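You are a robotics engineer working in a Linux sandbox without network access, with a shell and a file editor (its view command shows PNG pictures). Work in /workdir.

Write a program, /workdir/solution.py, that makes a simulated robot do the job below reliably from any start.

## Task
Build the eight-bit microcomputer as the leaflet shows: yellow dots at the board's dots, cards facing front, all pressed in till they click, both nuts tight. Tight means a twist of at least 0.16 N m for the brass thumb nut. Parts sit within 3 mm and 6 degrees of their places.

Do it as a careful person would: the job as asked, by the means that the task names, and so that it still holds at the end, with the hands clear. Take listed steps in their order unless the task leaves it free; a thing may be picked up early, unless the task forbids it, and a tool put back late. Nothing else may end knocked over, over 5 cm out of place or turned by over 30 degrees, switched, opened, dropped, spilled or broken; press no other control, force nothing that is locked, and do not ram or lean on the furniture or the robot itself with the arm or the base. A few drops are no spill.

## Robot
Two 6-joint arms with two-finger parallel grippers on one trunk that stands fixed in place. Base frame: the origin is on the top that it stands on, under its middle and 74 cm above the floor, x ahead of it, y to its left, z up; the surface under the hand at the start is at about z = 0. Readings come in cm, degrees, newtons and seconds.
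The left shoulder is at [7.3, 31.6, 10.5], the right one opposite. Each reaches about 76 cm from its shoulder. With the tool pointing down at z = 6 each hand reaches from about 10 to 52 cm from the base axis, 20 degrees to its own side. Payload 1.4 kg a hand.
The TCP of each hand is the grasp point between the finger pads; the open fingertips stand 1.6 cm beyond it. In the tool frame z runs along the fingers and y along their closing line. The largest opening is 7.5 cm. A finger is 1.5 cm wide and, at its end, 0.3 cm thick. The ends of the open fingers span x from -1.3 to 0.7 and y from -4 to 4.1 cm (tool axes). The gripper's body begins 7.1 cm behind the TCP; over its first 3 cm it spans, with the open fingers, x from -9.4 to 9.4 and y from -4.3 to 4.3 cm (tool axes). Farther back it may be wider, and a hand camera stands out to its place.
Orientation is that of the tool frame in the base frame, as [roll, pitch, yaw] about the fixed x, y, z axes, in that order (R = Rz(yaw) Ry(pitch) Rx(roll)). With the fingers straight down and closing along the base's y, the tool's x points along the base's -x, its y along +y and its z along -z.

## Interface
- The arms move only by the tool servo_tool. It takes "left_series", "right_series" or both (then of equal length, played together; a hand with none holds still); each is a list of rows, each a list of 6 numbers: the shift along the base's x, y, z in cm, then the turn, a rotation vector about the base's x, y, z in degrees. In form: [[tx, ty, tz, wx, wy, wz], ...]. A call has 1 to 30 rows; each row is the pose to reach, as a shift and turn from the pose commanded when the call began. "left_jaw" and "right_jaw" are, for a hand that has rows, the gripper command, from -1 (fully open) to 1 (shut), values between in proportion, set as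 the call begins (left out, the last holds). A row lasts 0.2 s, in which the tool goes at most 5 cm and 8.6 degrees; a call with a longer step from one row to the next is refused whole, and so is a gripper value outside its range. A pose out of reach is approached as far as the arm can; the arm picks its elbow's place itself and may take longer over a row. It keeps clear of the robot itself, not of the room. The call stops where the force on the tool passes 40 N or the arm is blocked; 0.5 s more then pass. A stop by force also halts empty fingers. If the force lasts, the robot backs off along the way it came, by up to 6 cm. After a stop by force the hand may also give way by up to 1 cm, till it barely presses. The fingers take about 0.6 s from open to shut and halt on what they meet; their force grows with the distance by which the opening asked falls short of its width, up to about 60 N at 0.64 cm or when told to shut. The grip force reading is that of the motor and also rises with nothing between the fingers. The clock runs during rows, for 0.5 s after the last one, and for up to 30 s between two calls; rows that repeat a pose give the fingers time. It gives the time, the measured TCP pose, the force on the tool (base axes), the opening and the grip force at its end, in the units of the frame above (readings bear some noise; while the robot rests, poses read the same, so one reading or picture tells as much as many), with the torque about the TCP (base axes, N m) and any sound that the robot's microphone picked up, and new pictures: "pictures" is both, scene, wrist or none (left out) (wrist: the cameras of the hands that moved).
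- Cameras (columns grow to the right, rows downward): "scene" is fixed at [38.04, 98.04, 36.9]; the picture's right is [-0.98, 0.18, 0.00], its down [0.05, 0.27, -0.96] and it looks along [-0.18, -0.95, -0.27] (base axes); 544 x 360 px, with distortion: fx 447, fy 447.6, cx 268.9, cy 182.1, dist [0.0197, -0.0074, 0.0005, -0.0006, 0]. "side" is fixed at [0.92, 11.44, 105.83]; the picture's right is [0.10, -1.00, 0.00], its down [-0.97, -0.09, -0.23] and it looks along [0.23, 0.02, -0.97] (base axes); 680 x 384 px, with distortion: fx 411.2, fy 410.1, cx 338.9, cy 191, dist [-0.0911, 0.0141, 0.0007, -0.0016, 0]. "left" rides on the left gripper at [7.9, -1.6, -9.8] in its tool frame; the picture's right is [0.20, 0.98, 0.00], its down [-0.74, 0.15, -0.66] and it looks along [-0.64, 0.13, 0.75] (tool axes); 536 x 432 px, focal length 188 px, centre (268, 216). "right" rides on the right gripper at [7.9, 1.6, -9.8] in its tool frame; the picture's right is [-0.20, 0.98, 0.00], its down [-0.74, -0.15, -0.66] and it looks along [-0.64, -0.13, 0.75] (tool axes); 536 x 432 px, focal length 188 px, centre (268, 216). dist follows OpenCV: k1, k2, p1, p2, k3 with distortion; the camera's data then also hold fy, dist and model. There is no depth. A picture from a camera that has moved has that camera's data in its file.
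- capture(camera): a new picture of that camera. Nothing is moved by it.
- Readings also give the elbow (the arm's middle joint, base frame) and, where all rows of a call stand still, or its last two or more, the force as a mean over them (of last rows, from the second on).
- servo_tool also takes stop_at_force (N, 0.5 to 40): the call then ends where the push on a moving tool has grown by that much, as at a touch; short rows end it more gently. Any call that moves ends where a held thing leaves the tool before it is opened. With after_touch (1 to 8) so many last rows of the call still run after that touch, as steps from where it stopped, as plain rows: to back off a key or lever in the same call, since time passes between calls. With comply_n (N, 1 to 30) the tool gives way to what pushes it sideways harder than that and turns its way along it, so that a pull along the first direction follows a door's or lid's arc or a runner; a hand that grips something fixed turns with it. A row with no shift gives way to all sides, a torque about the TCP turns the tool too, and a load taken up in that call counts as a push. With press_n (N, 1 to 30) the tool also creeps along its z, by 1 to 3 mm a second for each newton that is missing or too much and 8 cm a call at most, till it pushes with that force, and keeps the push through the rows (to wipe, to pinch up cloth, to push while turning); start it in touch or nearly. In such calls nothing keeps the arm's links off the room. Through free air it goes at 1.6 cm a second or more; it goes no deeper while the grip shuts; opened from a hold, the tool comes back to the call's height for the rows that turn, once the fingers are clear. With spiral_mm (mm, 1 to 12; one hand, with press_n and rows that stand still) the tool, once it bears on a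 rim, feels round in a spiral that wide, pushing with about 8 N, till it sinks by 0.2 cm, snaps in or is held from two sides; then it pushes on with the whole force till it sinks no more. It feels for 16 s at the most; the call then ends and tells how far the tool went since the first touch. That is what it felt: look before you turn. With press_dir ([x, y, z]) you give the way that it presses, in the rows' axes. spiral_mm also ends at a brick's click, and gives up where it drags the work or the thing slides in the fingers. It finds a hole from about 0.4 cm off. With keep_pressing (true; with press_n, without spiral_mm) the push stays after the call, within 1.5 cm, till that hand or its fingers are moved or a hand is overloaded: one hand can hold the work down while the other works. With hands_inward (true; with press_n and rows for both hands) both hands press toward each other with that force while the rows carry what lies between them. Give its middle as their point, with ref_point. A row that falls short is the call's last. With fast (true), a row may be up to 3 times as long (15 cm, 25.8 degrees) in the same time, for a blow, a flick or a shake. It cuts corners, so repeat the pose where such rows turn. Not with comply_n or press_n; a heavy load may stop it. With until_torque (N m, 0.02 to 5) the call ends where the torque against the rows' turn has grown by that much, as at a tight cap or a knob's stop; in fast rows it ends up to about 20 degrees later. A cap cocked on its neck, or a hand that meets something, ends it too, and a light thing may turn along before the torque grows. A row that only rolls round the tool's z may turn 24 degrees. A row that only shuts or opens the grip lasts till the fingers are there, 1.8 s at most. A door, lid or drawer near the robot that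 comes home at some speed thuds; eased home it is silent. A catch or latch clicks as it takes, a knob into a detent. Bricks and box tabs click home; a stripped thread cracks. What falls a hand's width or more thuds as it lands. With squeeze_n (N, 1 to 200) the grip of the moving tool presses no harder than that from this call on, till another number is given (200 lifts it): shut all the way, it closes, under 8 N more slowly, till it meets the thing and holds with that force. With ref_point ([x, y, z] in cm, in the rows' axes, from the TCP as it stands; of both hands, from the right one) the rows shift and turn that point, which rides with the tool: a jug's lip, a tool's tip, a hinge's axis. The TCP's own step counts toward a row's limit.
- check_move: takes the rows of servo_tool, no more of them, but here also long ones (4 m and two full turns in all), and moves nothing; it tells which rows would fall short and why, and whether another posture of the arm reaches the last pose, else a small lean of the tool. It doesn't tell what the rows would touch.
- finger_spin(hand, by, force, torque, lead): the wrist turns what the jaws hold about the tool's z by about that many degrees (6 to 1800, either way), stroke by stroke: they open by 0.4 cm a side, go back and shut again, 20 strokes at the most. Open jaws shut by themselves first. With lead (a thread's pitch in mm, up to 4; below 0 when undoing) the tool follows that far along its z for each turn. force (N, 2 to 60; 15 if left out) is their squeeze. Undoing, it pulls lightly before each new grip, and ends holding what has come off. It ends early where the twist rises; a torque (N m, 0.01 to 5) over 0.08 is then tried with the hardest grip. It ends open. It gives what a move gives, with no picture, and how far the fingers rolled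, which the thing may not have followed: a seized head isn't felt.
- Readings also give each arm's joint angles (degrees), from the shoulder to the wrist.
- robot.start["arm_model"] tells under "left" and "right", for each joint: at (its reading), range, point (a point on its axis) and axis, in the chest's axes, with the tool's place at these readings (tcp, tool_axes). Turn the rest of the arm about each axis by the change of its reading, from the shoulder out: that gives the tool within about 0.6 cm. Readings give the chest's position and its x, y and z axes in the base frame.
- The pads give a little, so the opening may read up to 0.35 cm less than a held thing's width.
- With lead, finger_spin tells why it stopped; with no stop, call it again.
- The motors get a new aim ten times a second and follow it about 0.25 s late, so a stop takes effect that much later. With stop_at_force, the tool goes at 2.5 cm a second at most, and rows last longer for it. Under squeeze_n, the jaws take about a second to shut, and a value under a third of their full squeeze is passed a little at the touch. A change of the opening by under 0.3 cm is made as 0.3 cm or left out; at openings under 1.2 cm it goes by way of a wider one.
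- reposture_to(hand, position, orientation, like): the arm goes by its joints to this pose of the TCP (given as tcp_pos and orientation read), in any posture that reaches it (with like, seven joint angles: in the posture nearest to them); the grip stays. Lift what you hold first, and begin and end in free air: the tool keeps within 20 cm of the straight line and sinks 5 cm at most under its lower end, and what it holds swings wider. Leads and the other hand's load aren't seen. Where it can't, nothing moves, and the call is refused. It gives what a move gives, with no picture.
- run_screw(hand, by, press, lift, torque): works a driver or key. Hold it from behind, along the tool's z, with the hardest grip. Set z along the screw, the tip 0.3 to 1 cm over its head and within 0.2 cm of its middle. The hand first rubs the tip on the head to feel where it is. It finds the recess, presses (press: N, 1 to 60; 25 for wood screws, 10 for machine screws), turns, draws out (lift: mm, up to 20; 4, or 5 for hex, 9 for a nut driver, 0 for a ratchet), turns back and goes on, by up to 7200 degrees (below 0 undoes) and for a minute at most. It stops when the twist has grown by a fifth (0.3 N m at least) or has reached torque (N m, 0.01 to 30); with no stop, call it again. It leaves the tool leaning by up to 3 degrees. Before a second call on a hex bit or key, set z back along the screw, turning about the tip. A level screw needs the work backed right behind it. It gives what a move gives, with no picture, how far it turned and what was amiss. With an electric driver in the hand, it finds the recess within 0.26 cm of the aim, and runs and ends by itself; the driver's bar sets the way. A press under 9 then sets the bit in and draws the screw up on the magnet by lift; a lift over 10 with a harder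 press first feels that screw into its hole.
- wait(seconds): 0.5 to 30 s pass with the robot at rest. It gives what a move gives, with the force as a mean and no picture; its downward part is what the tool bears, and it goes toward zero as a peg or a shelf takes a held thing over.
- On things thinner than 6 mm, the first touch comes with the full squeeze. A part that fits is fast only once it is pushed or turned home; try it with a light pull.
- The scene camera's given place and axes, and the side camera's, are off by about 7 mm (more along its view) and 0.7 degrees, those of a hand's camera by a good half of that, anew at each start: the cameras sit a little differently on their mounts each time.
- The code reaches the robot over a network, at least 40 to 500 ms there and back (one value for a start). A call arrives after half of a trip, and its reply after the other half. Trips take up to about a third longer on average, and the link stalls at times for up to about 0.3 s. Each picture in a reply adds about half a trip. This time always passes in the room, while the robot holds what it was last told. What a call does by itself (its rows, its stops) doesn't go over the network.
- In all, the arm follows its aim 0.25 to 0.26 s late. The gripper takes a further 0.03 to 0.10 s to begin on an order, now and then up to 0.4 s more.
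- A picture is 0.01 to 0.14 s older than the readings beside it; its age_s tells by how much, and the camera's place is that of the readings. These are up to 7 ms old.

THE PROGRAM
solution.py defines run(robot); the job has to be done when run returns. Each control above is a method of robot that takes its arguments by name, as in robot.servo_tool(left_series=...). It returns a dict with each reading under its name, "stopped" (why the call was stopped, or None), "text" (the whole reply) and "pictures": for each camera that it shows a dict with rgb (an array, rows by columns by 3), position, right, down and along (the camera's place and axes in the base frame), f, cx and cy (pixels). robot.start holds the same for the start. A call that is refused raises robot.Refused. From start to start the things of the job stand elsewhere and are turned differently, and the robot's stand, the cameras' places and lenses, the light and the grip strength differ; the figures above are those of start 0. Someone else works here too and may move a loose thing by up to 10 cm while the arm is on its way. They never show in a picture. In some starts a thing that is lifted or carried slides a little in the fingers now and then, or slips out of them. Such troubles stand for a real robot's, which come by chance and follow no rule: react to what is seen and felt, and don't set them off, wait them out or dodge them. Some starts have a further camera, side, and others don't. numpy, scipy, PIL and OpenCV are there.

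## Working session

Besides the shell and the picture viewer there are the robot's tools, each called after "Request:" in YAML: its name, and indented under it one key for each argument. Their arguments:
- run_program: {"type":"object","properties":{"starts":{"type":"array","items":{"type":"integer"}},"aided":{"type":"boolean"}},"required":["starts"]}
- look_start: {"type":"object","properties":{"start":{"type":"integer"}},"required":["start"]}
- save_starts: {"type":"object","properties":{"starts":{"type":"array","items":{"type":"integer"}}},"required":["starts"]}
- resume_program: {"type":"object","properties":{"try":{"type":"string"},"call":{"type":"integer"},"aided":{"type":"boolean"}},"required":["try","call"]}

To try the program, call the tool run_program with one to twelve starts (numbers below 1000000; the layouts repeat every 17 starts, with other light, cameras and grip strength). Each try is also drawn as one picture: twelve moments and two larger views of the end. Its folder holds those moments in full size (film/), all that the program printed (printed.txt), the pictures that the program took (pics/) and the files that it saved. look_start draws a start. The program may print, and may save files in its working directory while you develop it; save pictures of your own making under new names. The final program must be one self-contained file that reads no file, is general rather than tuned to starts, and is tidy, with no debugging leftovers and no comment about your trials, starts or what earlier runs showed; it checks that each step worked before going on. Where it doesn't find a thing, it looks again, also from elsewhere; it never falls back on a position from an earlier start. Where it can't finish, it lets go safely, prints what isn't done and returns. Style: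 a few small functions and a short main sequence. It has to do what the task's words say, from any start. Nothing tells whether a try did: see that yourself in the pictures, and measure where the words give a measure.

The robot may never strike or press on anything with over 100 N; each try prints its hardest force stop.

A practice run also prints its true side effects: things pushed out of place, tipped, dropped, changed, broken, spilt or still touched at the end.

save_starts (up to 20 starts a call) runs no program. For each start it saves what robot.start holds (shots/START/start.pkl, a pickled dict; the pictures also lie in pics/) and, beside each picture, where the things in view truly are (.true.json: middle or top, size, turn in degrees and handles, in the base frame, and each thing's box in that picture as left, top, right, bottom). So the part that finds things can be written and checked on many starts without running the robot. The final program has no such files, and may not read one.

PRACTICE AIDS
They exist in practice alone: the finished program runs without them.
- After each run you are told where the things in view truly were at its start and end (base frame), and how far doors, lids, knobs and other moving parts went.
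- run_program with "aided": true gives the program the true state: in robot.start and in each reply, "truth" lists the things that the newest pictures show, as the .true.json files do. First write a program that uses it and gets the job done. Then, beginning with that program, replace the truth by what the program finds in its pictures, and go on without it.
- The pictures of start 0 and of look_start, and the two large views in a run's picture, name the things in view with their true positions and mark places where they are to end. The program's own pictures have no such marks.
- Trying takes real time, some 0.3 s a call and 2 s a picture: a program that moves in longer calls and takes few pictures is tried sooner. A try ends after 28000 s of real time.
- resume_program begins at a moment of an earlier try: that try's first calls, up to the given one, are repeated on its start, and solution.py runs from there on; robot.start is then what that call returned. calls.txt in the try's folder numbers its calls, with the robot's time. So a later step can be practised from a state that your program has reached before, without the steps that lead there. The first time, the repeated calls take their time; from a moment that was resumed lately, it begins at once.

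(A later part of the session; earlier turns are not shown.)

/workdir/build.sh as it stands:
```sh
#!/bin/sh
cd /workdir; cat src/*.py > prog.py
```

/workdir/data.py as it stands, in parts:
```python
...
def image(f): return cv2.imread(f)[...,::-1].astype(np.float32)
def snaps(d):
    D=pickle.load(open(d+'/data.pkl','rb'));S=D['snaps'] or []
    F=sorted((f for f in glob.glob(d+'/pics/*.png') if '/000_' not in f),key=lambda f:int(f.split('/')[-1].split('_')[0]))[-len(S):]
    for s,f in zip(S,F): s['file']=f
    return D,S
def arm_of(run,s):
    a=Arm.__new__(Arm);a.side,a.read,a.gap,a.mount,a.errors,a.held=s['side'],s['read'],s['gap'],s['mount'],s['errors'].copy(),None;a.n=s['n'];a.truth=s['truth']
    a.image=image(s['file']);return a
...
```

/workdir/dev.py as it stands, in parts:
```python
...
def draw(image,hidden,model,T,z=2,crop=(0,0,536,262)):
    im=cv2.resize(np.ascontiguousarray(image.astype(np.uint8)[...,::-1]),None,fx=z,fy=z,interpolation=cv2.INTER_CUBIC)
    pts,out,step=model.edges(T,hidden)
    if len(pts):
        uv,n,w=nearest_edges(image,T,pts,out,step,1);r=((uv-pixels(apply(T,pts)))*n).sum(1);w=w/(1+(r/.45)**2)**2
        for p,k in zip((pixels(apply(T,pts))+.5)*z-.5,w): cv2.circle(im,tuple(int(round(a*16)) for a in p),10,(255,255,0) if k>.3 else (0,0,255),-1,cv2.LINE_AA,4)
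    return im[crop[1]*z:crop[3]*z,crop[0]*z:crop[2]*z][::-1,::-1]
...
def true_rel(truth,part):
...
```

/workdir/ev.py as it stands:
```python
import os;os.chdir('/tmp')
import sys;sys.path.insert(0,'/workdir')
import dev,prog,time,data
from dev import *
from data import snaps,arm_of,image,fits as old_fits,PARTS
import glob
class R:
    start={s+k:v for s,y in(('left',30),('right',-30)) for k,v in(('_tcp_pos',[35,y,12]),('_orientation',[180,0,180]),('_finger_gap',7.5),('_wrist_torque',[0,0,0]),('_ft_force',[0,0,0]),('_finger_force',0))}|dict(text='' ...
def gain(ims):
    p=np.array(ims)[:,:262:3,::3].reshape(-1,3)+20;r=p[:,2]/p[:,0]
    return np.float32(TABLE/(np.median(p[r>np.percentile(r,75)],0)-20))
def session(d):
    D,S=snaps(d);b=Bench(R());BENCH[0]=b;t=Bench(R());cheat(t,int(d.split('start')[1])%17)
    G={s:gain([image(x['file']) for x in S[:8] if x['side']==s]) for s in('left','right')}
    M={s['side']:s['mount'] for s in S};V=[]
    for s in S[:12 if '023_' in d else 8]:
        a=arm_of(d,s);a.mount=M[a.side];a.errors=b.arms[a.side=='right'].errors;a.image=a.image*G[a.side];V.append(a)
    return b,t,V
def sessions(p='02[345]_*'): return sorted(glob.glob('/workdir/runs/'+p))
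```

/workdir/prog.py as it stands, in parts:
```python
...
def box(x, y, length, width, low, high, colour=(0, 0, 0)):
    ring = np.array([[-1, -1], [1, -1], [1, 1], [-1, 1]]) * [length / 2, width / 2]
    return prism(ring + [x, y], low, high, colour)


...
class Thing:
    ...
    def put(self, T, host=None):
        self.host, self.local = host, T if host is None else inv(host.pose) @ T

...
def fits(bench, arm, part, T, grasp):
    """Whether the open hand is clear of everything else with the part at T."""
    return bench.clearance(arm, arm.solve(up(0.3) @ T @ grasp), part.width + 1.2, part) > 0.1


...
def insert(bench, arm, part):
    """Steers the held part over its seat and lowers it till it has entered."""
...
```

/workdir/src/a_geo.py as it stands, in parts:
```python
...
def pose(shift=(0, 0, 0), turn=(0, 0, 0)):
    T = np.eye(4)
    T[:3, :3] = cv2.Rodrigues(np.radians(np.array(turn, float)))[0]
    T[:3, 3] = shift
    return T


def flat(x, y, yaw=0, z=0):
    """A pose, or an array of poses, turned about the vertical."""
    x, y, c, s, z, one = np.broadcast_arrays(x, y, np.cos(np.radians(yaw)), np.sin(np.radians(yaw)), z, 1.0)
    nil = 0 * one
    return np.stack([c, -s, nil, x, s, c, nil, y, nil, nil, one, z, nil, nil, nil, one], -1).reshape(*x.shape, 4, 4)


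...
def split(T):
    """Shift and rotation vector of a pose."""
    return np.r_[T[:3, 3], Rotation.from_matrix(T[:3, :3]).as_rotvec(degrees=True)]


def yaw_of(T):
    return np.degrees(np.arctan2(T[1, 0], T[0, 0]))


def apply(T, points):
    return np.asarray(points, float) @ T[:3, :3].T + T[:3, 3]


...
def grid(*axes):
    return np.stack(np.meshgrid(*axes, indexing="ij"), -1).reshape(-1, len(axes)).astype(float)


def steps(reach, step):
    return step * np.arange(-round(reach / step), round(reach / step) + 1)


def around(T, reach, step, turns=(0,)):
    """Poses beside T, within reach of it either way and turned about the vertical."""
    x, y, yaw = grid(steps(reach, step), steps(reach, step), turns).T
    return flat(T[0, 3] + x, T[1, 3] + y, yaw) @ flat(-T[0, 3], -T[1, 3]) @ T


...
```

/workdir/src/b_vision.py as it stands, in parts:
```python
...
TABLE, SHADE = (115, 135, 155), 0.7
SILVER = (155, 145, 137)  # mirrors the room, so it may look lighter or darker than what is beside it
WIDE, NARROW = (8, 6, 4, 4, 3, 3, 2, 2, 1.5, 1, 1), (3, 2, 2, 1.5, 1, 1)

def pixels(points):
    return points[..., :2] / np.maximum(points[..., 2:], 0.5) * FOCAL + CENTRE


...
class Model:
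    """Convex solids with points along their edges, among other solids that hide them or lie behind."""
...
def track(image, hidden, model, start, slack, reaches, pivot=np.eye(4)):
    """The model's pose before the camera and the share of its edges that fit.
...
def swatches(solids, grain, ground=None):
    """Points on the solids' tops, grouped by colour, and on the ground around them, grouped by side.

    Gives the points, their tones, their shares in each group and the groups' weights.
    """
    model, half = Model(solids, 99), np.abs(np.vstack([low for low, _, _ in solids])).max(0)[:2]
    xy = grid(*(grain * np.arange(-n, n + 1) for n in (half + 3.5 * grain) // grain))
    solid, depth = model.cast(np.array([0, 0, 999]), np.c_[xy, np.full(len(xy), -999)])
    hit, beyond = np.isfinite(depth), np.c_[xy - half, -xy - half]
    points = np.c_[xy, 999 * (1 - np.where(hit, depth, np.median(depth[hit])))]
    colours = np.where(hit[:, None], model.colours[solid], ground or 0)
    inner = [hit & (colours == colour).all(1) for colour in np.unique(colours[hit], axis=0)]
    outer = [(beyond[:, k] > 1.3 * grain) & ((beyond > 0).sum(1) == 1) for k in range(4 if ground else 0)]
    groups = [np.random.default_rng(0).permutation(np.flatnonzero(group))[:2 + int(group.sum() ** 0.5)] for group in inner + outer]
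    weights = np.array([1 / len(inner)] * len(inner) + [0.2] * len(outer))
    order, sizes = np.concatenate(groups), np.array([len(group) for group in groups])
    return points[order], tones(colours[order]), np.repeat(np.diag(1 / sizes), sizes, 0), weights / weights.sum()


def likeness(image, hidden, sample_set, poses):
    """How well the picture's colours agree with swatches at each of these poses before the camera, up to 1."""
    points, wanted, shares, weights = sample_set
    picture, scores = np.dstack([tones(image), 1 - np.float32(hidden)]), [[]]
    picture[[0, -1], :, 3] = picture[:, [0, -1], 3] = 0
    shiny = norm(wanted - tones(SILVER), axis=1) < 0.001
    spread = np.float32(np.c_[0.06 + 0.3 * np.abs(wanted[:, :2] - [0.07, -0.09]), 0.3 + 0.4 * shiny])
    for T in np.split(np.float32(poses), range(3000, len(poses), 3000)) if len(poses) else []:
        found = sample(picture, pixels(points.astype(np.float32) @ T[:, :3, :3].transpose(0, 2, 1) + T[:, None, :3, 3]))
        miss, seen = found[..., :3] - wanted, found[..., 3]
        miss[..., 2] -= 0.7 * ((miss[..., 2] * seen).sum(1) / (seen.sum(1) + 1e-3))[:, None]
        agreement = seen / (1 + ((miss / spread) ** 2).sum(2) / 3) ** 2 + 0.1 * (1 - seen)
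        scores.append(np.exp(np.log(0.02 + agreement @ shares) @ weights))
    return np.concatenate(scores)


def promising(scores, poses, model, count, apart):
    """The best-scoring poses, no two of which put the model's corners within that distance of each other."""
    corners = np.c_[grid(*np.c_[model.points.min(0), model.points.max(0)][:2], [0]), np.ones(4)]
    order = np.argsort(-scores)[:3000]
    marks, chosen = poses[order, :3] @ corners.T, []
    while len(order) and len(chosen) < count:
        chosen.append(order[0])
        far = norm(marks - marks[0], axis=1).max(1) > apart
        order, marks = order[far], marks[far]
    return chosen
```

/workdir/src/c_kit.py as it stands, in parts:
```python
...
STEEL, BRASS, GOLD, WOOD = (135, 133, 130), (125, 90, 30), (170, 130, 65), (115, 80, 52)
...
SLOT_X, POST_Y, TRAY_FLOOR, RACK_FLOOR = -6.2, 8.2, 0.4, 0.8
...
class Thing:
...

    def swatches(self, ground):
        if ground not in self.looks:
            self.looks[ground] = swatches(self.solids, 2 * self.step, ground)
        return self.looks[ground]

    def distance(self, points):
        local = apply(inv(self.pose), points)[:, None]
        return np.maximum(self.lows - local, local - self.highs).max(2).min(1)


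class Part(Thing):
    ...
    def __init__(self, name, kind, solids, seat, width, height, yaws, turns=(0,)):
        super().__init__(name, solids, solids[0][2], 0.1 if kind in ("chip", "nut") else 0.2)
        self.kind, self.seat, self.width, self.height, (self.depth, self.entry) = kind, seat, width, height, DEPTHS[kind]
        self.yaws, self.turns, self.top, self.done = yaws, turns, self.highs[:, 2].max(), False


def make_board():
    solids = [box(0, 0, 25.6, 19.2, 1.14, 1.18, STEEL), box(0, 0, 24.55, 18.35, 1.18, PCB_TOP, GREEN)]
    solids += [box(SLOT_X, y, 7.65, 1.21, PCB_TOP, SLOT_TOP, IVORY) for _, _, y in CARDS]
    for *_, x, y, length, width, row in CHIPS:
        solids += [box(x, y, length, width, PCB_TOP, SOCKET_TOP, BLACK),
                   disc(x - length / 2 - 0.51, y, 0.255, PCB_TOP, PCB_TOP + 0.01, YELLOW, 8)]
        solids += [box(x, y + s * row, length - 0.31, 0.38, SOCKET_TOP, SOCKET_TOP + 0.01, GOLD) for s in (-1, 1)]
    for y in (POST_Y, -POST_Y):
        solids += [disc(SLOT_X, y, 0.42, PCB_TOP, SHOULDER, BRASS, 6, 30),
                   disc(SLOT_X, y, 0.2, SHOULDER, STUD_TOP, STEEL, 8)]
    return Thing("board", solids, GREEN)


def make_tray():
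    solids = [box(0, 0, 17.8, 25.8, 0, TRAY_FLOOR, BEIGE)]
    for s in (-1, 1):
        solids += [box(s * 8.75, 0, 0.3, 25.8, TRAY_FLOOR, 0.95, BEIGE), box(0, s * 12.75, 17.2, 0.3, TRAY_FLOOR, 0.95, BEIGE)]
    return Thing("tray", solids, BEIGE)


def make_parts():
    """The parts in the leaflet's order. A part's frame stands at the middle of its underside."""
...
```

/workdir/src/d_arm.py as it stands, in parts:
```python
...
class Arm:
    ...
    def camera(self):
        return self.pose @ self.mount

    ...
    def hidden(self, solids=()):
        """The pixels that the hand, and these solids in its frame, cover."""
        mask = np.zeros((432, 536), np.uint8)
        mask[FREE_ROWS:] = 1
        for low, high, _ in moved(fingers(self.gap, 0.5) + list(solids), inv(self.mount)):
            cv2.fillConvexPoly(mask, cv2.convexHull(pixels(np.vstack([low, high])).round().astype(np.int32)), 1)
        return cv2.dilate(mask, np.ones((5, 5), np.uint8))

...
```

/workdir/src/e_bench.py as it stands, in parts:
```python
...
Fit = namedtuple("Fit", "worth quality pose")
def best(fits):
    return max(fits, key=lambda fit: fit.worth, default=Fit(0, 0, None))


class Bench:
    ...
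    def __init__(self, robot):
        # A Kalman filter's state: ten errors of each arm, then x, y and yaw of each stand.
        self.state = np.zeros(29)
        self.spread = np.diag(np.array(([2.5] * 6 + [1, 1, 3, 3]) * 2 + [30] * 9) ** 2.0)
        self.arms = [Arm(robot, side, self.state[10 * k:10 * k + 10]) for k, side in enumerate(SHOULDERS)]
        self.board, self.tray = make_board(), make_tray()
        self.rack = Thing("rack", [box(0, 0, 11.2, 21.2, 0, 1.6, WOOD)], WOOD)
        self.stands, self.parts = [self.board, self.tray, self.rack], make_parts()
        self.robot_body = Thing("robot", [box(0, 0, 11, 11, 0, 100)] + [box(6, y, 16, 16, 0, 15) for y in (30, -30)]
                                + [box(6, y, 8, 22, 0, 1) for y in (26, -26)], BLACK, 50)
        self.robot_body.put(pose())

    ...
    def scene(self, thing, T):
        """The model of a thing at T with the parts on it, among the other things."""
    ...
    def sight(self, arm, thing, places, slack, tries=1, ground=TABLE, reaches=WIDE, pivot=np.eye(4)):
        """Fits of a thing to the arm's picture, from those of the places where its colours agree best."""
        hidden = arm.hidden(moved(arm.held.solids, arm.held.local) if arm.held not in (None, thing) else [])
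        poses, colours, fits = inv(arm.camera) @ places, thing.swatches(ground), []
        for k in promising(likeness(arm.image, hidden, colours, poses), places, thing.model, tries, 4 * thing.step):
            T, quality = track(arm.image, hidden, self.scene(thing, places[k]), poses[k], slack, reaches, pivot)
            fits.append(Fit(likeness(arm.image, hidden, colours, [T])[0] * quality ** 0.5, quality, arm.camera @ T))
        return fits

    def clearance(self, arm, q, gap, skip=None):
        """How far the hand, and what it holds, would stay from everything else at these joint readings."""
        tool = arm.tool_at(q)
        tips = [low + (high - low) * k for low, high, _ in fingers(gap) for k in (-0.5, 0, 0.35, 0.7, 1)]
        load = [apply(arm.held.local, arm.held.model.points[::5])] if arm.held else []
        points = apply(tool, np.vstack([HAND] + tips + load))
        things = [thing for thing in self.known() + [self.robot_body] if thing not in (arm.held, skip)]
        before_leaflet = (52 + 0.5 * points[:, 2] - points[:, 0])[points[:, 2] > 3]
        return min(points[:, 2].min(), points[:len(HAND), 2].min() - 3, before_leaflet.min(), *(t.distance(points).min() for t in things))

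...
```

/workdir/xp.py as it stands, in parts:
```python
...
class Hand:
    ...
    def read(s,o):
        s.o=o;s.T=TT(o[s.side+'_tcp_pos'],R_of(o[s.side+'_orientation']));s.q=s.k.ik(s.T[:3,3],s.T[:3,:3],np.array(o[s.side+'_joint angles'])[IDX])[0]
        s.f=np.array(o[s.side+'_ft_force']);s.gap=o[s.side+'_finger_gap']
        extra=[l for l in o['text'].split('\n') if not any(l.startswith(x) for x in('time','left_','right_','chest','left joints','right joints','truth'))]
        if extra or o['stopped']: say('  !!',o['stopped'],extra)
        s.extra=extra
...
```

View /workdir/v/m.jpg

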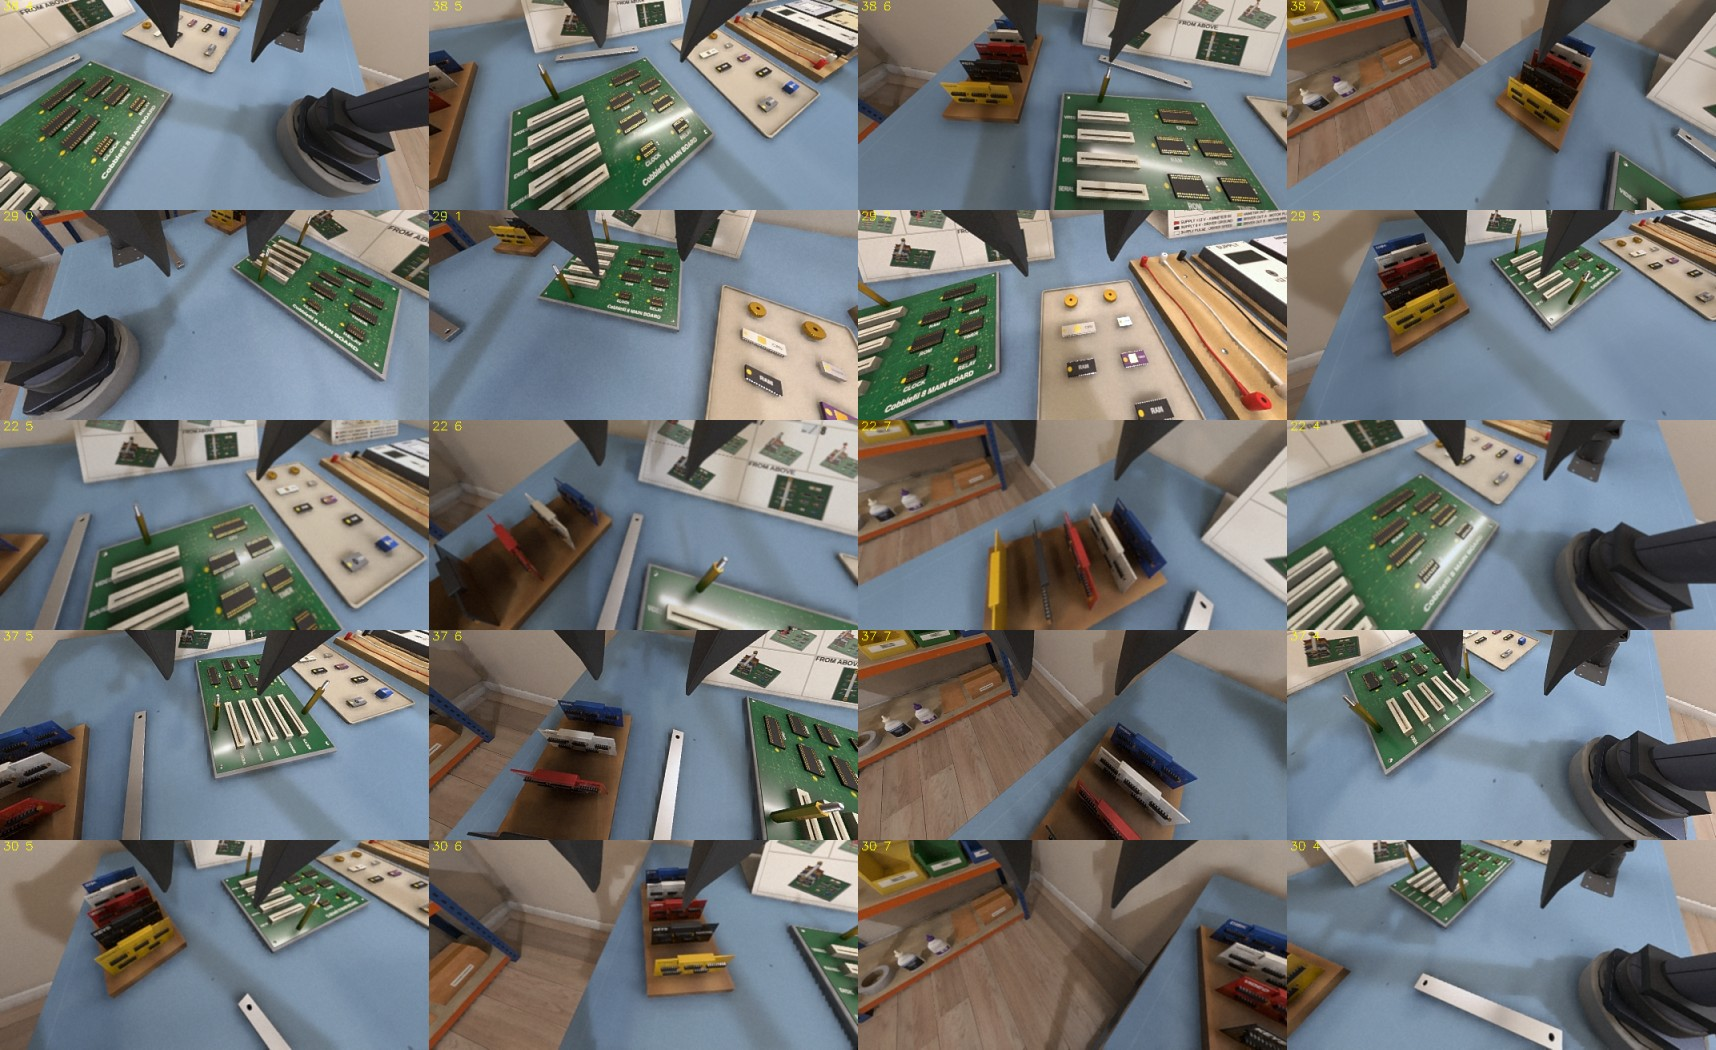

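```bash
cd /workdir; cat > /tmp/edit.py <<'E'
def sub(f,a,b,n=1):
    f='/workdir/src/'+f;s=open(f).read();assert a in s,(f,a);open(f,'w').write(s.replace(a,b,n))
def between(f,a,b,new):
    f='/workdir/src/'+f;s=open(f).read();i=s.index(a);j=s.index(b,i) if b else len(s);open(f,'w').write(s[:i]+new+s[j:])
E
cp /tmp/edit.py edit.py; python - <<'E'
from edit import *
f='b_vision.py'
sub(f,'''    model, half = Model(solids, 99),''','''    solids = [solid for solid in solids if np.ptp(solid[0][:, :2], axis=0).min() > 1.5 * grain]
    model, half = Model(solids, 99),''')
sub(f,'0.1 * (1 - seen)','0.2 * (1 - seen)')
f='c_kit.py'
between(f,'    def swatches(self','    def distance','''    def likeness(self, image, hidden, poses, ground=TABLE):
        if ground not in self.looks:
            self.looks[ground] = swatches(self.solids, 2 * self.step, ground)
        return likeness(image, hidden, self.looks[ground], poses)

''')
sub(f,'0.1 if kind in ("chip", "nut") else 0.2','{"card": 0.2, "bar": 0.28}.get(kind, 0.1)')
sub(f,'''def make_board():''','''class Rack(Thing):
    """The block in which the cards stand, in any order. They hide most of it, so their colours count too."""

    def __init__(self, cards):
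        super().__init__("rack", [box(0, 0, 11.2, 21.2, 0, 1.6, WOOD)], WOOD)
        self.cards, self.slots = cards, flat(0, steps(8.4, 4.2), 0, RACK_FLOOR)

    def tabs(self, image, hidden, poses):
        """The likeness of each card that is still to be taken, in each slot, at each pose of the rack."""
        places = (poses @ self.slots[:, None]).reshape(-1, 4, 4)
        return np.reshape([card.likeness(image, hidden, places, None) for card in self.cards if card.host in (None, self)],
                          (-1, len(self.slots), len(poses)))

    def likeness(self, image, hidden, poses, ground=TABLE):
        tabs = self.tabs(image, hidden, poses).max(1)
        return (super().likeness(image, hidden, poses) ** 3 * tabs.prod(0)) ** (1 / (3 + len(tabs)))


def make_board():''')
f='e_bench.py'
between(f,'        self.board, self.tray =','        self.robot_body =','''        self.board, self.tray, self.parts = make_board(), make_tray(), make_parts()
        self.rack = Rack([part for part in self.parts if part.kind == "card"])
        self.stands = [self.board, self.tray, self.rack]
''')
between(f,'        poses, colours, fits =','    def clearance','''        poses, fits = inv(arm.camera) @ places, []
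        for k in promising(thing.likeness(arm.image, hidden, poses, ground), places, thing.model, tries, 4 * thing.step):
            T, quality = track(arm.image, hidden, self.scene(thing, places[k]), poses[k], slack, reaches, pivot)
            fits.append(Fit(thing.likeness(arm.image, hidden, T[None], ground)[0] * quality ** 0.5, quality, arm.camera @ T))
        return fits

''')
E
./build.sh; cat > /tmp/a.py <<'E'
import sys;sys.path.insert(0,'/workdir')
from ev import *
def in_view(v,P,far=42):
    c=apply(inv(v.camera),P[:,:3,3]);return P[(np.abs(pixels(c)-[268,130])<[268,150]).all(1)&(norm(c,axis=1)<far)&(c[:,2]>5)]
for d in sessions()[int(sys.argv[1])::2]:
    b,t,V=session(d);out=[];t0=time.time();V=V[:8]
    for n,th,tr,step,full,dy in (('board',b.board,t.board,1.2,360,8),('tray',b.tray,t.tray,1.5,180,8),('rack',b.rack,t.rack,1.2,180,10),('bar',b.parts[12],t.parts[12],.8,180,5)):
        P=flat(*grid(np.arange(5,56,step),np.arange(-45,66,step),np.arange(0,full,dy)).T);tr=tr.pose;F=[]
        for v in V:
            Q=in_view(v,P);s=th.likeness(v.image,v.hidden(),inv(v.camera)@Q)
            for k in promising(s,Q,th.model,2,8):
                W=Q[k];F.append((s[k],norm(W[:2,3]-tr[:2,3]),(yaw_of(W)-yaw_of(tr)+full/2)%full-full/2))
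        g=max([r for r in F if r[1]<8],default=[0]*3);w=max([r for r in F if r[1]>=8],default=[0]*3)
        out.append('%s %.2f %.0f %3.0f / %.2f %2.0f%s'%(n,*g,*w[:2],' XX' if w[0]>g[0] else '   '))
    print(d[-2:],*out,'%.0fs'%(time.time()-t0),flush=True)
E
export OMP_NUM_THREADS=1; python /tmp/a.py 0 & python /tmp/a.py 1; wait
```

```text
19 board 0.48 1   2 / 0.34 27    tray 0.74 4  -7 / 0.68  9    rack 0.46 0  -4 / 0.38  9    bar 0.65 5 -11 / 0.70 31 XX 9s
17 board 0.46 2   1 / 0.33 28    tray 0.70 3   5 / 0.59 12    rack 0.44 1   5 / 0.33 70    bar 0.91 2  -4 / 0.64 38    9s
22 board 0.40 1   0 / 0.34 23    tray 0.80 0   6 / 0.62 10    rack 0.44 2  -2 / 0.31 66    bar 0.70 3  -7 / 0.69 40    9s
20 board 0.48 1  -6 / 0.30 26    tray 0.73 1   3 / 0.47 70    rack 0.43 2  -8 / 0.35 21    bar 0.78 1  -1 / 0.74  9    9s
23 board 0.43 1  -4 / 0.39 26    tray 0.76 2   1 / 0.65 11    rack 0.44 0   0 / 0.36  8    bar 0.85 0  -4 / 0.64 50    9s
24 board 0.46 1   2 / 0.37 10    tray 0.71 4   5 / 0.59 11    rack 0.49 1   8 / 0.38  9    bar 0.80 2   6 / 0.68 45    9s
26 board 0.51 0   1 / 0.31 25    tray 0.68 2  -1 / 0.46 83    rack 0.43 1  -6 / 0.34 19    bar 0.83 1   4 / 0.60 48    9s
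25 board 0.42 2   2 / 0.37 11    tray 0.70 2   6 / 0.65 11    rack 0.47 1  11 / 0.33 62    bar 0.79 4  -5 / 0.58 55    9s
30 board 0.46 1   8 / 0.30 26    tray 0.61 2   0 / 0.53 11    rack 0.44 1  -7 / 0.38 10    bar 0.82 1  -2 / 0.63 58    9s
29 board 0.50 0  -1 / 0.32 28    tray 0.59 6  25 / 0.55 12    rack 0.44 1   5 / 0.36  9    bar 0.53 6 -38 / 0.66 59 XX 9s
35 board 0.50 1   5 / 0.29 29    tray 0.74 2   6 / 0.51 74    rack 0.44 1   2 / 0.35 16    bar 0.75 1   5 / 0.63 37    9s
34 board 0.46 2   1 / 0.33 29    tray 0.72 3  -3 / 0.63 12    rack 0.41 1 -15 / 0.34 74    bar 0.92 1  -4 / 0.62 38    9s
37 board 0.43 1   2 / 0.29 28    tray 0.69 1   3 / 0.51 74    rack 0.41 4   2 / 0.33 19    bar 0.78 2  -1 / 0.73 10    10s
36 board 0.45 1   2 / 0.35 27    tray 0.75 4  -7 / 0.67 11    rack 0.49 0  -4 / 0.42  9    bar 0.67 1  -1 / 0.68 31 XX 9s
39 board 0.38 1  -8 / 0.36 22    tray 0.72 2 -10 / 0.56 10    rack 0.43 5  -2 / 0.35  8    bar 0.69 5  -2 / 0.67 40    9s
38 board 0.40 1   3 / 0.39 26    tray 0.79 2   4 / 0.64  9    rack 0.38 5   2 / 0.32 78    bar 0.84 2   1 / 0.70  9    9s
52 board 0.55 1   5 / 0.30 27    tray 0.73 2   6 / 0.48 74    rack 0.40 1   2 / 0.34 16    bar 0.79 1   0 / 0.59 38    9s
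51 board 0.45 2   1 / 0.34 29    tray 0.71 3   5 / 0.61 12    rack 0.42 0  -5 / 0.33 73    bar 0.93 1  -4 / 0.60 39    9s
54 board 0.47 3  -6 / 0.29 28    tray 0.73 1   3 / 0.63 10    rack 0.39 1  12 / 0.35 11    bar 0.80 2  -1 / 0.71 10    9s
53 board 0.45 1   2 / 0.36 26    tray 0.77 2   1 / 0.68 11    rack 0.49 0  -4 / 0.40  9    bar 0.62 5 -11 / 0.64 36 XX 9s
```

```bash
cd /workdir; cat > /tmp/c.py <<'E'
import sys;sys.path.insert(0,'/workdir')
from ev import *
rng=np.random.default_rng(1)
def polish(th,v,T,slack):
    h=v.hidden()
    for sc in (.7,.5,.35,.25,.15):
        D=rng.normal(size=(250,6))*slack*sc;P=np.tile(np.eye(4),(250,1,1));P[:,:3,:3]=Rotation.from_rotvec(D[:,3:],degrees=True).as_matrix();P[:,:3,3]=D[:,:3]
        m=D[np.argsort(-th.likeness(v.image,h,T@P))[:12]].mean(0);T=T@pose(m[:3],m[3:])
    return T
for d in sessions()[int(sys.argv[1])::2]:
    b,t,V=session(d);out=[];t0=time.time()
    for n,th,tr in (('board',b.board,t.board),('tray',b.tray,t.tray),('rack',b.rack,t.rack),('bar',b.parts[12],t.parts[12])):
        tr=tr.pose;v=min(V,key=lambda v:norm((pixels(apply(inv(v.camera),tr[:3,3]))-[268,140])/[2,1])+1e3*(apply(inv(v.camera),tr[:3,3])[2]<3));h=v.hidden()
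        Q=around(tr@flat(2.2,-1.3,7),8,.8,steps(30,5));s=th.likeness(v.image,h,inv(v.camera)@Q);K=promising(s,Q,th.model,4,2);slack=np.array([2,2,1.5,3,3,5])
        if n=='rack':
            T=inv(v.camera)@Q[K[0]];sl=linear_sum_assignment(-th.tabs(v.image,h,T[None])[...,0])[1]
            for c,k in zip(th.cards,sl): c.host,c.local=th,th.slots[k]@pose(turn=[2.3,0,0])
            th.put(Q[K[0]]);out.append('' if list(sl)==[2,0,4,3,1] else str(sl))
        m=b.scene(th,Q[K[0]]);o=[]
        o.append(max(track(v.image,h,m,inv(v.camera)@Q[k],slack,WIDE)[1] for k in K))
        o.append(max(track(v.image,h,m,inv(v.camera)@Q[k],slack,(14,12,10)+WIDE)[1] for k in K))
        o.append(max(track(v.image,h,m,polish(th,v,inv(v.camera)@Q[k],slack),slack,WIDE)[1] for k in K))
        o.append(max(track(v.image,h,m,polish(th,v,inv(v.camera)@Q[k],slack),slack,(14,12,10)+WIDE)[1] for k in K))
        out.append('%s %s'%(n,np.array(o)))
    print(d[-2:],*out,'%.0fs'%(time.time()-t0),flush=True)
E
export OMP_NUM_THREADS=1; python /tmp/c.py 0 & python /tmp/c.py 1; wait
```

```text
17 board [0.46 0.47 0.47 0.47] tray [0.53 0.53 0.52 0.56] [2 0 3 4 1] rack [0.18 0.34 0.34 0.34] bar [0.71 0.71 0.72 0.7 ] 7s
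19 board [0.53 0.53 0.53 0.53] tray [0.6  0.6  0.57 0.6 ] [4 2 1 0 3] rack [0.23 0.41 0.23 0.41] bar [0.71 0.74 0.7  0.74] 8s
20 board [0.38 0.38 0.38 0.38] tray [0.54 0.54 0.54 0.54]  rack [0.14 0.35 0.35 0.35] bar [0.85 0.85 0.85 0.85] 7s
22 board [0.57 0.57 0.57 0.57] tray [0.57 0.57 0.57 0.57]  rack [0.39 0.39 0.39 0.39] bar [0.77 0.77 0.67 0.74] 7s
23 board [0.54 0.54 0.54 0.54] tray [0.61 0.61 0.61 0.61] [4 2 1 0 3] rack [0.42 0.42 0.42 0.42] bar [0.47 0.43 0.52 0.52] 7s
24 board [0.57 0.57 0.57 0.57] tray [0.58 0.58 0.58 0.58]  rack [0.5  0.5  0.49 0.5 ] bar [0.59 0.61 0.54 0.65] 7s
25 board [0.49 0.49 0.49 0.49] tray [0.6  0.6  0.66 0.66]  rack [0.42 0.42 0.42 0.42] bar [0.56 0.41 0.54 0.51] 7s
26 board [0.56 0.56 0.56 0.56] tray [0.55 0.55 0.55 0.55]  rack [0.43 0.43 0.43 0.43] bar [0.64 0.64 0.65 0.65] 7s
29 board [0.54 0.54 0.54 0.54] tray [0.63 0.63 0.63 0.63]  rack [0.48 0.48 0.48 0.48] bar [0.11 0.2  0.12 0.2 ] 7s
30 board [0.6 0.6 0.6 0.6] tray [0.54 0.53 0.54 0.54]  rack [0.42 0.42 0.42 0.43] bar [0.75 0.74 0.75 0.75] 7s
34 board [0.56 0.56 0.56 0.56] tray [0.68 0.68 0.68 0.68]  rack [0.42 0.42 0.42 0.42] bar [0.72 0.72 0.74 0.72] 7s
35 board [0.39 0.39 0.39 0.39] tray [0.45 0.41 0.41 0.41] [1 4 3 2 0] rack [0.25 0.25 0.25 0.25] bar [0.53 0.51 0.58 0.39] 7s
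36 board [0.5 0.5 0.5 0.5] tray [0.61 0.61 0.61 0.61]  rack [0.37 0.42 0.42 0.42] bar [0.71 0.72 0.64 0.72] 7s
37 board [0.5 0.5 0.5 0.5] tray [0.56 0.57 0.57 0.57] [1 0 3 2 4] rack [0.32 0.42 0.42 0.42] bar [0.44 0.47 0.44 0.53] 7s
38 board [0.62 0.62 0.62 0.62] tray [0.53 0.53 0.53 0.53]  rack [0.29 0.51 0.51 0.51] bar [0.81 0.75 0.82 0.77] 7s
39 board [0.33 0.33 0.33 0.33] tray [0.49 0.49 0.49 0.49]  rack [0.4 0.4 0.4 0.4] bar [0.83 0.83 0.77 0.83] 7s
51 board [0.55 0.55 0.55 0.55] tray [0.71 0.71 0.71 0.71]  rack [0.42 0.42 0.42 0.42] bar [0.65 0.65 0.67 0.67] 7s
52 board [0.37 0.37 0.37 0.37] tray [0.52 0.48 0.48 0.48]  rack [0.27 0.27 0.27 0.27] bar [0.48 0.28 0.5  0.35] 7s
53 board [0.56 0.56 0.56 0.56] tray [0.59 0.58 0.58 0.58]  rack [0.44 0.48 0.48 0.48] bar [0.56 0.56 0.5  0.56] 7s
54 board [0.45 0.45 0.45 0.45] tray [0.54 0.54 0.54 0.54]  rack [0.42 0.42 0.42 0.42] bar [0.63 0.63 0.67 0.69] 8s
```

```bash
cd /workdir; python - <<'E'
from edit import *
f='b_vision.py'
sub(f,'WIDE, NARROW = (8, 6, 4, 4, 3, 3, 2, 2, 1.5, 1, 1), (3, 2, 2, 1.5, 1, 1)','''NARROW = (3, 2, 2, 1.5, 1, 1)
WIDE = (8, 6, 4, 4, 3) + NARROW
WIDEST = (14, 12, 10) + WIDE''')
between(f,'def promising',None,'''def promising(scores, marks, count, apart):
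    """The indices of the best scores, no two of which have their marks within that distance."""
    scores, chosen = scores.copy(), []
    while len(chosen) < count and scores.max(initial=0) > 0:
        chosen.append(scores.argmax())
        scores[norm(marks - marks[chosen[-1]], axis=1) < apart] = 0
    return chosen
''')
f='e_bench.py'
between(f,'        poses, fits =','    def clearance','''        poses, fits = inv(arm.camera) @ places, []
        ends = np.hstack([places[:, :2] @ [*corner, 1] for corner in (thing.lows.min(0), thing.highs.max(0))])
        for k in promising(thing.likeness(arm.image, hidden, poses, ground), ends, tries, 5 * thing.step):
            T, quality = track(arm.image, hidden, self.scene(thing, places[k]), poses[k], slack, reaches, pivot)
            fits.append(Fit(thing.likeness(arm.image, hidden, T[None], ground)[0] * quality ** 0.5, quality, arm.camera @ T))
        return fits

''')
E
./build.sh; cat > hv.py <<'E'
from ev import *
def held_cases(pattern,kind):
    for d in sessions(pattern):
        b,t,V=session(d);D,S=snaps(d);S={s['n']:s for s in S};G={s:gain([image(x['file']) for x in list(S.values())[:8] if x['side']==s]) for s in('left','right')}
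        P={p.name:p for p in b.parts};last=None
        for f in D['fits']:
            s=S.get(f['n'])
            if f['name']!='board' or not s or not s['held'] or f['q']<.25 or P[s['held'][0]].kind!=kind or not s['truth']: continue
            p=P[s['held'][0]];tr=true_rel(s['truth'],p)
            if tr is None: continue
            a=arm_of(d,s);a.image=a.image*G[a.side];b.board.put(a.camera@f['T'])
            for q in b.parts: q.host=q.local=None
            for n,L in f['on'].items(): P[n].host,P[n].local=b.board,L
            a.held=p;p.host,p.local=a,s['held'][1]
            yield d[-2:],b,a,p,tr
E
cat > /tmp/h.py <<'E'
import sys;sys.path.insert(0,'/workdir')
from hv import *
rng=np.random.default_rng(0);kind=sys.argv[1];res={}
for k,(run,b,a,p,tr) in enumerate(held_cases('02[45]_*',kind)):
    if kind=='chip' and k%3: continue
    S=b.board.pose@p.seat;E=inv(S)@p.pose
    if tr[4]>3 or norm(E[:3,3]-tr[:3])>1.2: continue
    cl=(inv(p.local))[:3,1];yaw=np.degrees(np.arctan2(cl[1],cl[0]))-90;frame=flat(*inv(p.local)[:2,3],yaw,p.height)
    dirn=(E@frame)[:3,0];diff=tr[:3]-E[:3,3];side=diff@(E@frame)[:3,1]
    E[:3,3]+=dirn*(diff@dirn)+[0,0,diff[2]];T0=S@E
    st=T0@frame@pose([rng.uniform(-.6,.6),0,0])@inv(frame);p.put(st,a);o=[]
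    for slack in ((.3,.003,.003,.03,.03,.03),(.3,.003,.003,.03,3,.03),(.3,.1,.003,.03,.03,.03)):
        F=[f for x in steps(.7,.35) for f in b.sight(a,p,(st@frame@pose([x,0,0])@inv(frame))[None],slack,1,None,NARROW,frame)]
        f=best(F);e=split(inv(T0@frame)@f.pose@frame);e0=split(inv(T0)@f.pose);o+=[(inv(frame)[:3,:3]@e0[:3])[0],f.quality]
    res.setdefault((run,p.name),[]).append(o+[side,e[1]-side])
for k,v in res.items():
    v=np.array(v);print(k[0],k[1][:8].ljust(8),'%2d'%len(v),*['| %5.2f max %4.2f q %.2f'%(np.median(v[:,i]),np.abs(v[:,i]).max(),np.median(v[:,i+1])) for i in(0,2,4)],'side %5.2f -> %5.2f'%tuple(np.median(v[:,6:],0)))
E
export OMP_NUM_THREADS=1; python /tmp/h.py chip > /tmp/o1 2>&1 & (for k in nut card bar; do python /tmp/h.py $k; done) > /tmp/o2 2>&1; wait; cat /tmp/o1 /tmp/o2
```

```text
34 processo  2 |  0.05 max 0.08 q 0.51 |  0.06 max 0.08 q 0.55 |  0.05 max 0.08 q 0.51 side  0.02 -> -0.02
34 first me  2 | -0.05 max 0.09 q 0.55 |  0.02 max 0.13 q 0.66 | -0.05 max 0.09 q 0.56 side -0.05 ->  0.06
34 second m  1 | -0.07 max 0.07 q 0.78 | -0.07 max 0.07 q 0.78 | -0.07 max 0.07 q 0.78 side -0.09 ->  0.09
34 window c  2 | -0.10 max 0.16 q 0.28 | -0.06 max 0.15 q 0.29 | -0.10 max 0.16 q 0.28 side -0.03 ->  0.03
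34 timer     5 | -0.06 max 0.15 q 0.29 | -0.00 max 0.10 q 0.29 | -0.07 max 0.16 q 0.32 side -0.08 ->  0.05
34 clock     2 | -0.05 max 0.07 q 0.51 |  0.01 max 0.04 q 0.60 | -0.05 max 0.07 q 0.52 side -0.11 ->  0.11
34 relay     1 | -0.14 max 0.14 q 0.44 | -0.15 max 0.15 q 0.44 | -0.14 max 0.14 q 0.45 side -0.07 ->  0.08
35 processo  8 |  0.01 max 0.08 q 0.39 |  0.02 max 0.10 q 0.48 |  0.01 max 0.08 q 0.40 side  0.00 ->  0.00
35 first me  8 |  0.04 max 0.08 q 0.70 |  0.03 max 0.08 q 0.72 |  0.04 max 0.08 q 0.71 side  0.01 -> -0.01
35 second m  8 | -0.04 max 0.11 q 0.71 | -0.04 max 0.11 q 0.74 | -0.04 max 0.11 q 0.71 side  0.02 -> -0.02
35 window c  8 | -0.08 max 0.17 q 0.30 | -0.05 max 0.18 q 0.31 | -0.08 max 0.17 q 0.30 side -0.02 ->  0.01
35 timer     2 | -0.06 max 0.16 q 0.28 | -0.05 max 0.14 q 0.25 | -0.06 max 0.16 q 0.29 side -0.06 ->  0.05
35 clock     3 | -0.11 max 0.14 q 0.42 | -0.10 max 0.10 q 0.54 | -0.11 max 0.14 q 0.42 side  0.01 ->  0.00
35 relay     2 | -0.08 max 0.11 q 0.42 | -0.09 max 0.12 q 0.44 | -0.08 max 0.11 q 0.42 side  0.01 ->  0.01
36 processo  8 |  0.02 max 0.07 q 0.47 |  0.03 max 0.09 q 0.51 |  0.02 max 0.08 q 0.47 side  0.06 -> -0.05
36 first me  9 |  0.02 max 0.10 q 0.89 |  0.02 max 0.06 q 0.89 |  0.02 max 0.09 q 0.89 side  0.04 -> -0.04
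36 second m  1 | -0.06 max 0.06 q 0.77 | -0.06 max 0.06 q 0.76 | -0.05 max 0.05 q 0.79 side  0.01 -> -0.02
36 window c  1 | -0.04 max 0.04 q 0.26 |  0.05 max 0.05 q 0.42 | -0.04 max 0.04 q 0.26 side  0.02 -> -0.02
36 timer     2 | -0.15 max 0.17 q 0.35 | -0.07 max 0.09 q 0.43 | -0.15 max 0.16 q 0.36 side  0.07 -> -0.05
36 relay     3 | -0.13 max 0.14 q 0.43 | -0.12 max 0.13 q 0.45 | -0.13 max 0.14 q 0.52 side -0.01 ->  0.06
37 first me  2 | -0.06 max 0.09 q 0.54 | -0.06 max 0.09 q 0.55 | -0.06 max 0.09 q 0.55 side  0.00 ->  0.00
37 second m  8 |  0.01 max 0.12 q 0.88 |  0.02 max 0.12 q 0.88 |  0.01 max 0.12 q 0.89 side -0.03 ->  0.03
37 window c  8 | -0.03 max 0.08 q 0.57 | -0.01 max 0.06 q 0.64 | -0.03 max 0.08 q 0.58 side -0.01 ->  0.02
37 timer     2 | -0.07 max 0.09 q 0.37 | -0.07 max 0.12 q 0.40 | -0.08 max 0.09 q 0.38 side -0.05 ->  0.04
37 clock     5 | -0.05 max 0.10 q 0.52 | -0.05 max 0.10 q 0.51 | -0.06 max 0.10 q 0.53 side -0.03 ->  0.05
37 relay     2 | -0.12 max 0.18 q 0.52 | -0.09 max 0.16 q 0.66 | -0.12 max 0.18 q 0.54 side -0.05 ->  0.05
38 processo  5 | -0.03 max 0.05 q 0.51 | -0.02 max 0.05 q 0.53 | -0.02 max 0.06 q 0.56 side  0.12 -> -0.07
38 second m  2 |  0.01 max 0.11 q 0.43 | -0.04 max 0.09 q 0.54 |  0.01 max 0.11 q 0.44 side  0.10 -> -0.08
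38 window c  7 |  0.03 max 0.08 q 0.53 |  0.05 max 0.10 q 0.60 |  0.03 max 0.08 q 0.53 side  0.06 -> -0.06
39 processo  1 |  0.03 max 0.03 q 0.36 |  0.07 max 0.07 q 0.51 |  0.03 max 0.03 q 0.36 side -0.03 ->  0.02
39 first me  2 |  0.04 max 0.08 q 0.61 | -0.01 max 0.01 q 0.68 |  0.04 max 0.08 q 0.63 side  0.00 -> -0.02
39 second m  1 | -0.07 max 0.07 q 0.81 | -0.08 max 0.08 q 0.83 | -0.07 max 0.07 q 0.84 side  0.00 ->  0.01
39 window c  2 | -0.07 max 0.12 q 0.43 | -0.04 max 0.10 q 0.47 | -0.07 max 0.12 q 0.45 side  0.02 -> -0.01
39 timer     1 | -0.13 max 0.13 q 0.25 | -0.06 max 0.06 q 0.30 | -0.13 max 0.13 q 0.24 side  0.03 -> -0.04
39 clock     2 |  0.02 max 0.07 q 0.38 |  0.04 max 0.08 q 0.54 |  0.02 max 0.07 q 0.40 side  0.02 -> -0.01
39 relay     2 | -0.03 max 0.04 q 0.46 | -0.00 max 0.03 q 0.57 | -0.02 max 0.04 q 0.46 side -0.01 ->  0.01
51 first me 10 | -0.01 max 0.12 q 0.72 |  0.00 max 0.12 q 0.74 | -0.01 max 0.12 q 0.76 side -0.01 ->  0.02
54 clock    10 | -0.05 max 0.14 q 0.51 | -0.04 max 0.14 q 0.55 | -0.05 max 0.14 q 0.52 side -0.04 ->  0.05
34 back nut  7 |  0.02 max 0.11 q 0.38 |  0.03 max 0.11 q 0.38 |  0.03 max 0.11 q 0.38 side  0.01 ->  0.03
35 back nut  5 |  0.07 max 0.11 q 0.41 |  0.02 max 0.10 q 0.50 |  0.07 max 0.12 q 0.41 side -0.02 ->  0.03
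35 front nu  5 | -0.35 max 0.96 q 0.11 | -0.31 max 0.96 q 0.11 | -0.29 max 0.96 q 0.15 side -0.02 ->  0.03
36 back nut  5 |  0.02 max 0.21 q 0.48 |  0.04 max 0.22 q 0.53 |  0.03 max 0.20 q 0.49 side  0.00 -> -0.04
36 front nu  4 | -0.02 max 0.12 q 0.34 | -0.04 max 0.12 q 0.35 | -0.02 max 0.12 q 0.35 side -0.02 ->  0.01
37 back nut  5 |  0.12 max 1.43 q 0.49 |  0.13 max 1.43 q 0.51 |  0.12 max 1.32 q 0.51 side  0.03 -> -0.03
37 front nu  8 |  0.00 max 0.11 q 0.42 |  0.01 max 0.09 q 0.43 |  0.00 max 0.11 q 0.42 side -0.06 ->  0.05
39 back nut 29 | -0.00 max 0.07 q 0.52 | -0.01 max 0.08 q 0.56 | -0.00 max 0.07 q 0.53 side -0.01 ->  0.02
39 front nu  7 |  0.23 max 0.26 q 0.36 |  0.18 max 0.21 q 0.46 |  0.16 max 0.24 q 0.36 side -0.06 ->  0.04
53 back nut 24 | -0.09 max 0.19 q 0.41 | -0.09 max 0.18 q 0.43 | -0.09 max 0.20 q 0.42 side  0.01 -> -0.02
34 red card  5 |  0.09 max 0.11 q 0.27 |  0.10 max 0.11 q 0.29 |  0.01 max 0.12 q 0.38 side  0.05 -> -0.05
34 yellow c  4 |  0.04 max 0.45 q 0.23 |  0.16 max 0.44 q 0.23 |  0.05 max 0.52 q 0.25 side -0.07 ->  0.05
34 blue car  4 | -0.00 max 0.07 q 0.32 | -0.02 max 0.11 q 0.34 | -0.19 max 0.83 q 0.33 side -0.09 ->  0.04
34 white ca 10 | -0.05 max 0.39 q 0.22 | -0.09 max 0.48 q 0.23 | -0.04 max 0.83 q 0.26 side -0.08 ->  0.07
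34 black ca  4 | -0.04 max 0.07 q 0.42 | -0.01 max 0.05 q 0.43 | -0.06 max 0.13 q 0.43 side -0.08 ->  0.07
35 yellow c  4 |  0.01 max 0.02 q 0.20 |  0.01 max 0.04 q 0.20 |  0.03 max 0.06 q 0.26 side -0.05 ->  0.09
35 blue car  4 | -0.17 max 1.24 q 0.15 | -0.17 max 1.27 q 0.15 | -0.35 max 0.81 q 0.21 side -0.02 -> -0.11
36 red card  5 |  0.15 max 0.20 q 0.21 |  0.12 max 0.20 q 0.24 | -0.22 max 0.32 q 0.29 side -0.12 -> -0.01
36 yellow c  5 |  0.05 max 0.06 q 0.16 |  0.09 max 0.21 q 0.18 | -0.56 max 0.78 q 0.25 side -0.06 -> -0.17
36 blue car  4 |  0.05 max 0.14 q 0.19 | -0.00 max 0.06 q 0.23 | -0.24 max 0.57 q 0.28 side -0.06 -> -0.04
36 white ca  5 |  0.04 max 0.06 q 0.21 | -0.00 max 0.18 q 0.22 |  0.03 max 0.77 q 0.22 side -0.04 ->  0.03
36 black ca  5 |  0.04 max 0.43 q 0.12 |  0.02 max 0.73 q 0.13 | -0.46 max 1.06 q 0.27 side -0.05 -> -0.12
37 red card  5 | -0.02 max 0.81 q 0.23 |  0.20 max 0.66 q 0.33 | -0.03 max 0.88 q 0.34 side -0.08 ->  0.05
37 yellow c  4 |  0.11 max 0.16 q 0.34 |  0.15 max 0.42 q 0.38 |  0.08 max 0.65 q 0.42 side -0.02 -> -0.01
37 blue car  4 |  0.38 max 1.21 q 0.23 |  0.21 max 0.26 q 0.33 |  0.07 max 0.11 q 0.30 side -0.03 -> -0.00
37 white ca  4 |  0.11 max 1.21 q 0.24 |  0.37 max 1.34 q 0.31 |  0.00 max 1.11 q 0.34 side  0.01 -> -0.05
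37 black ca  5 |  1.06 max 1.28 q 0.20 |  1.09 max 1.30 q 0.21 |  0.99 max 1.21 q 0.32 side -0.02 -> -0.01
39 red card  4 |  0.05 max 0.08 q 0.43 |  0.04 max 0.07 q 0.43 |  0.00 max 0.08 q 0.45 side  0.09 -> -0.12
39 yellow c  4 | -0.04 max 0.39 q 0.47 | -0.03 max 0.52 q 0.47 | -0.03 max 0.39 q 0.57 side  0.09 -> -0.08
39 blue car  4 | -0.22 max 1.03 q 0.28 | -0.24 max 1.14 q 0.31 | -0.36 max 1.01 q 0.33 side  0.07 -> -0.05
39 white ca  4 | -0.00 max 0.05 q 0.50 |  0.01 max 0.05 q 0.51 |  0.00 max 0.05 q 0.51 side  0.06 -> -0.06
39 black ca  5 | -0.21 max 0.47 q 0.29 |  0.12 max 0.43 q 0.36 | -0.16 max 0.42 q 0.33 side -0.00 ->  0.03
52 yellow c 30 |  0.00 max 0.43 q 0.22 | -0.02 max 0.62 q 0.23 | -0.01 max 1.27 q 0.24 side  0.01 -> -0.01
35 bar       5 | -0.01 max 0.17 q 0.17 | -0.05 max 0.25 q 0.23 | -0.03 max 0.38 q 0.31 side -0.07 ->  0.14
36 bar       4 |  0.44 max 1.19 q 0.28 |  0.36 max 0.76 q 0.34 |  0.03 max 0.10 q 0.32 side  0.04 -> -0.03
37 bar      21 | -0.23 max 1.15 q 0.36 | -0.50 max 1.29 q 0.37 | -0.49 max 1.30 q 0.47 side  0.01 -> -0.03
```

```bash
cd /workdir; cat > /tmp/b.py <<'E'
import sys;sys.path.insert(0,'/workdir')
from hv import *
seen={};ims=[]
for kind in('card','bar'):
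  for k,(run,b,a,p,tr) in enumerate(held_cases('024_*',kind)):
    seen[run,p.name]=seen.get((run,p.name),0)+1
    if seen[run,p.name]!=3 or (kind=='card' and run not in('35','36','37','39')): continue
    S=b.board.pose@p.seat;E=inv(S)@p.pose;E[:3,3]=tr[:3];p.put(S@E,a)
    T=inv(a.camera)@p.pose;c=pixels(apply(T,[0,0,3 if kind=='card' else 0])).astype(int)
    im=draw(np.clip(a.image*1.5,0,255),a.hidden(),b.scene(p,p.pose),T,2,(c[0]-45,0,c[0]+45,230)).copy();cv2.putText(im,run+p.name[:5],(3,12),0,.5,(0,255,255));ims.append(im)
while len(ims)%10: ims.append(ims[0]*0)
cv2.imwrite('/workdir/v/m.jpg',np.vstack([np.hstack(ims[i:i+10]) for i in range(0,len(ims),10)]),[1,90])
E
python /tmp/b.py
```

```text
(no output)
```

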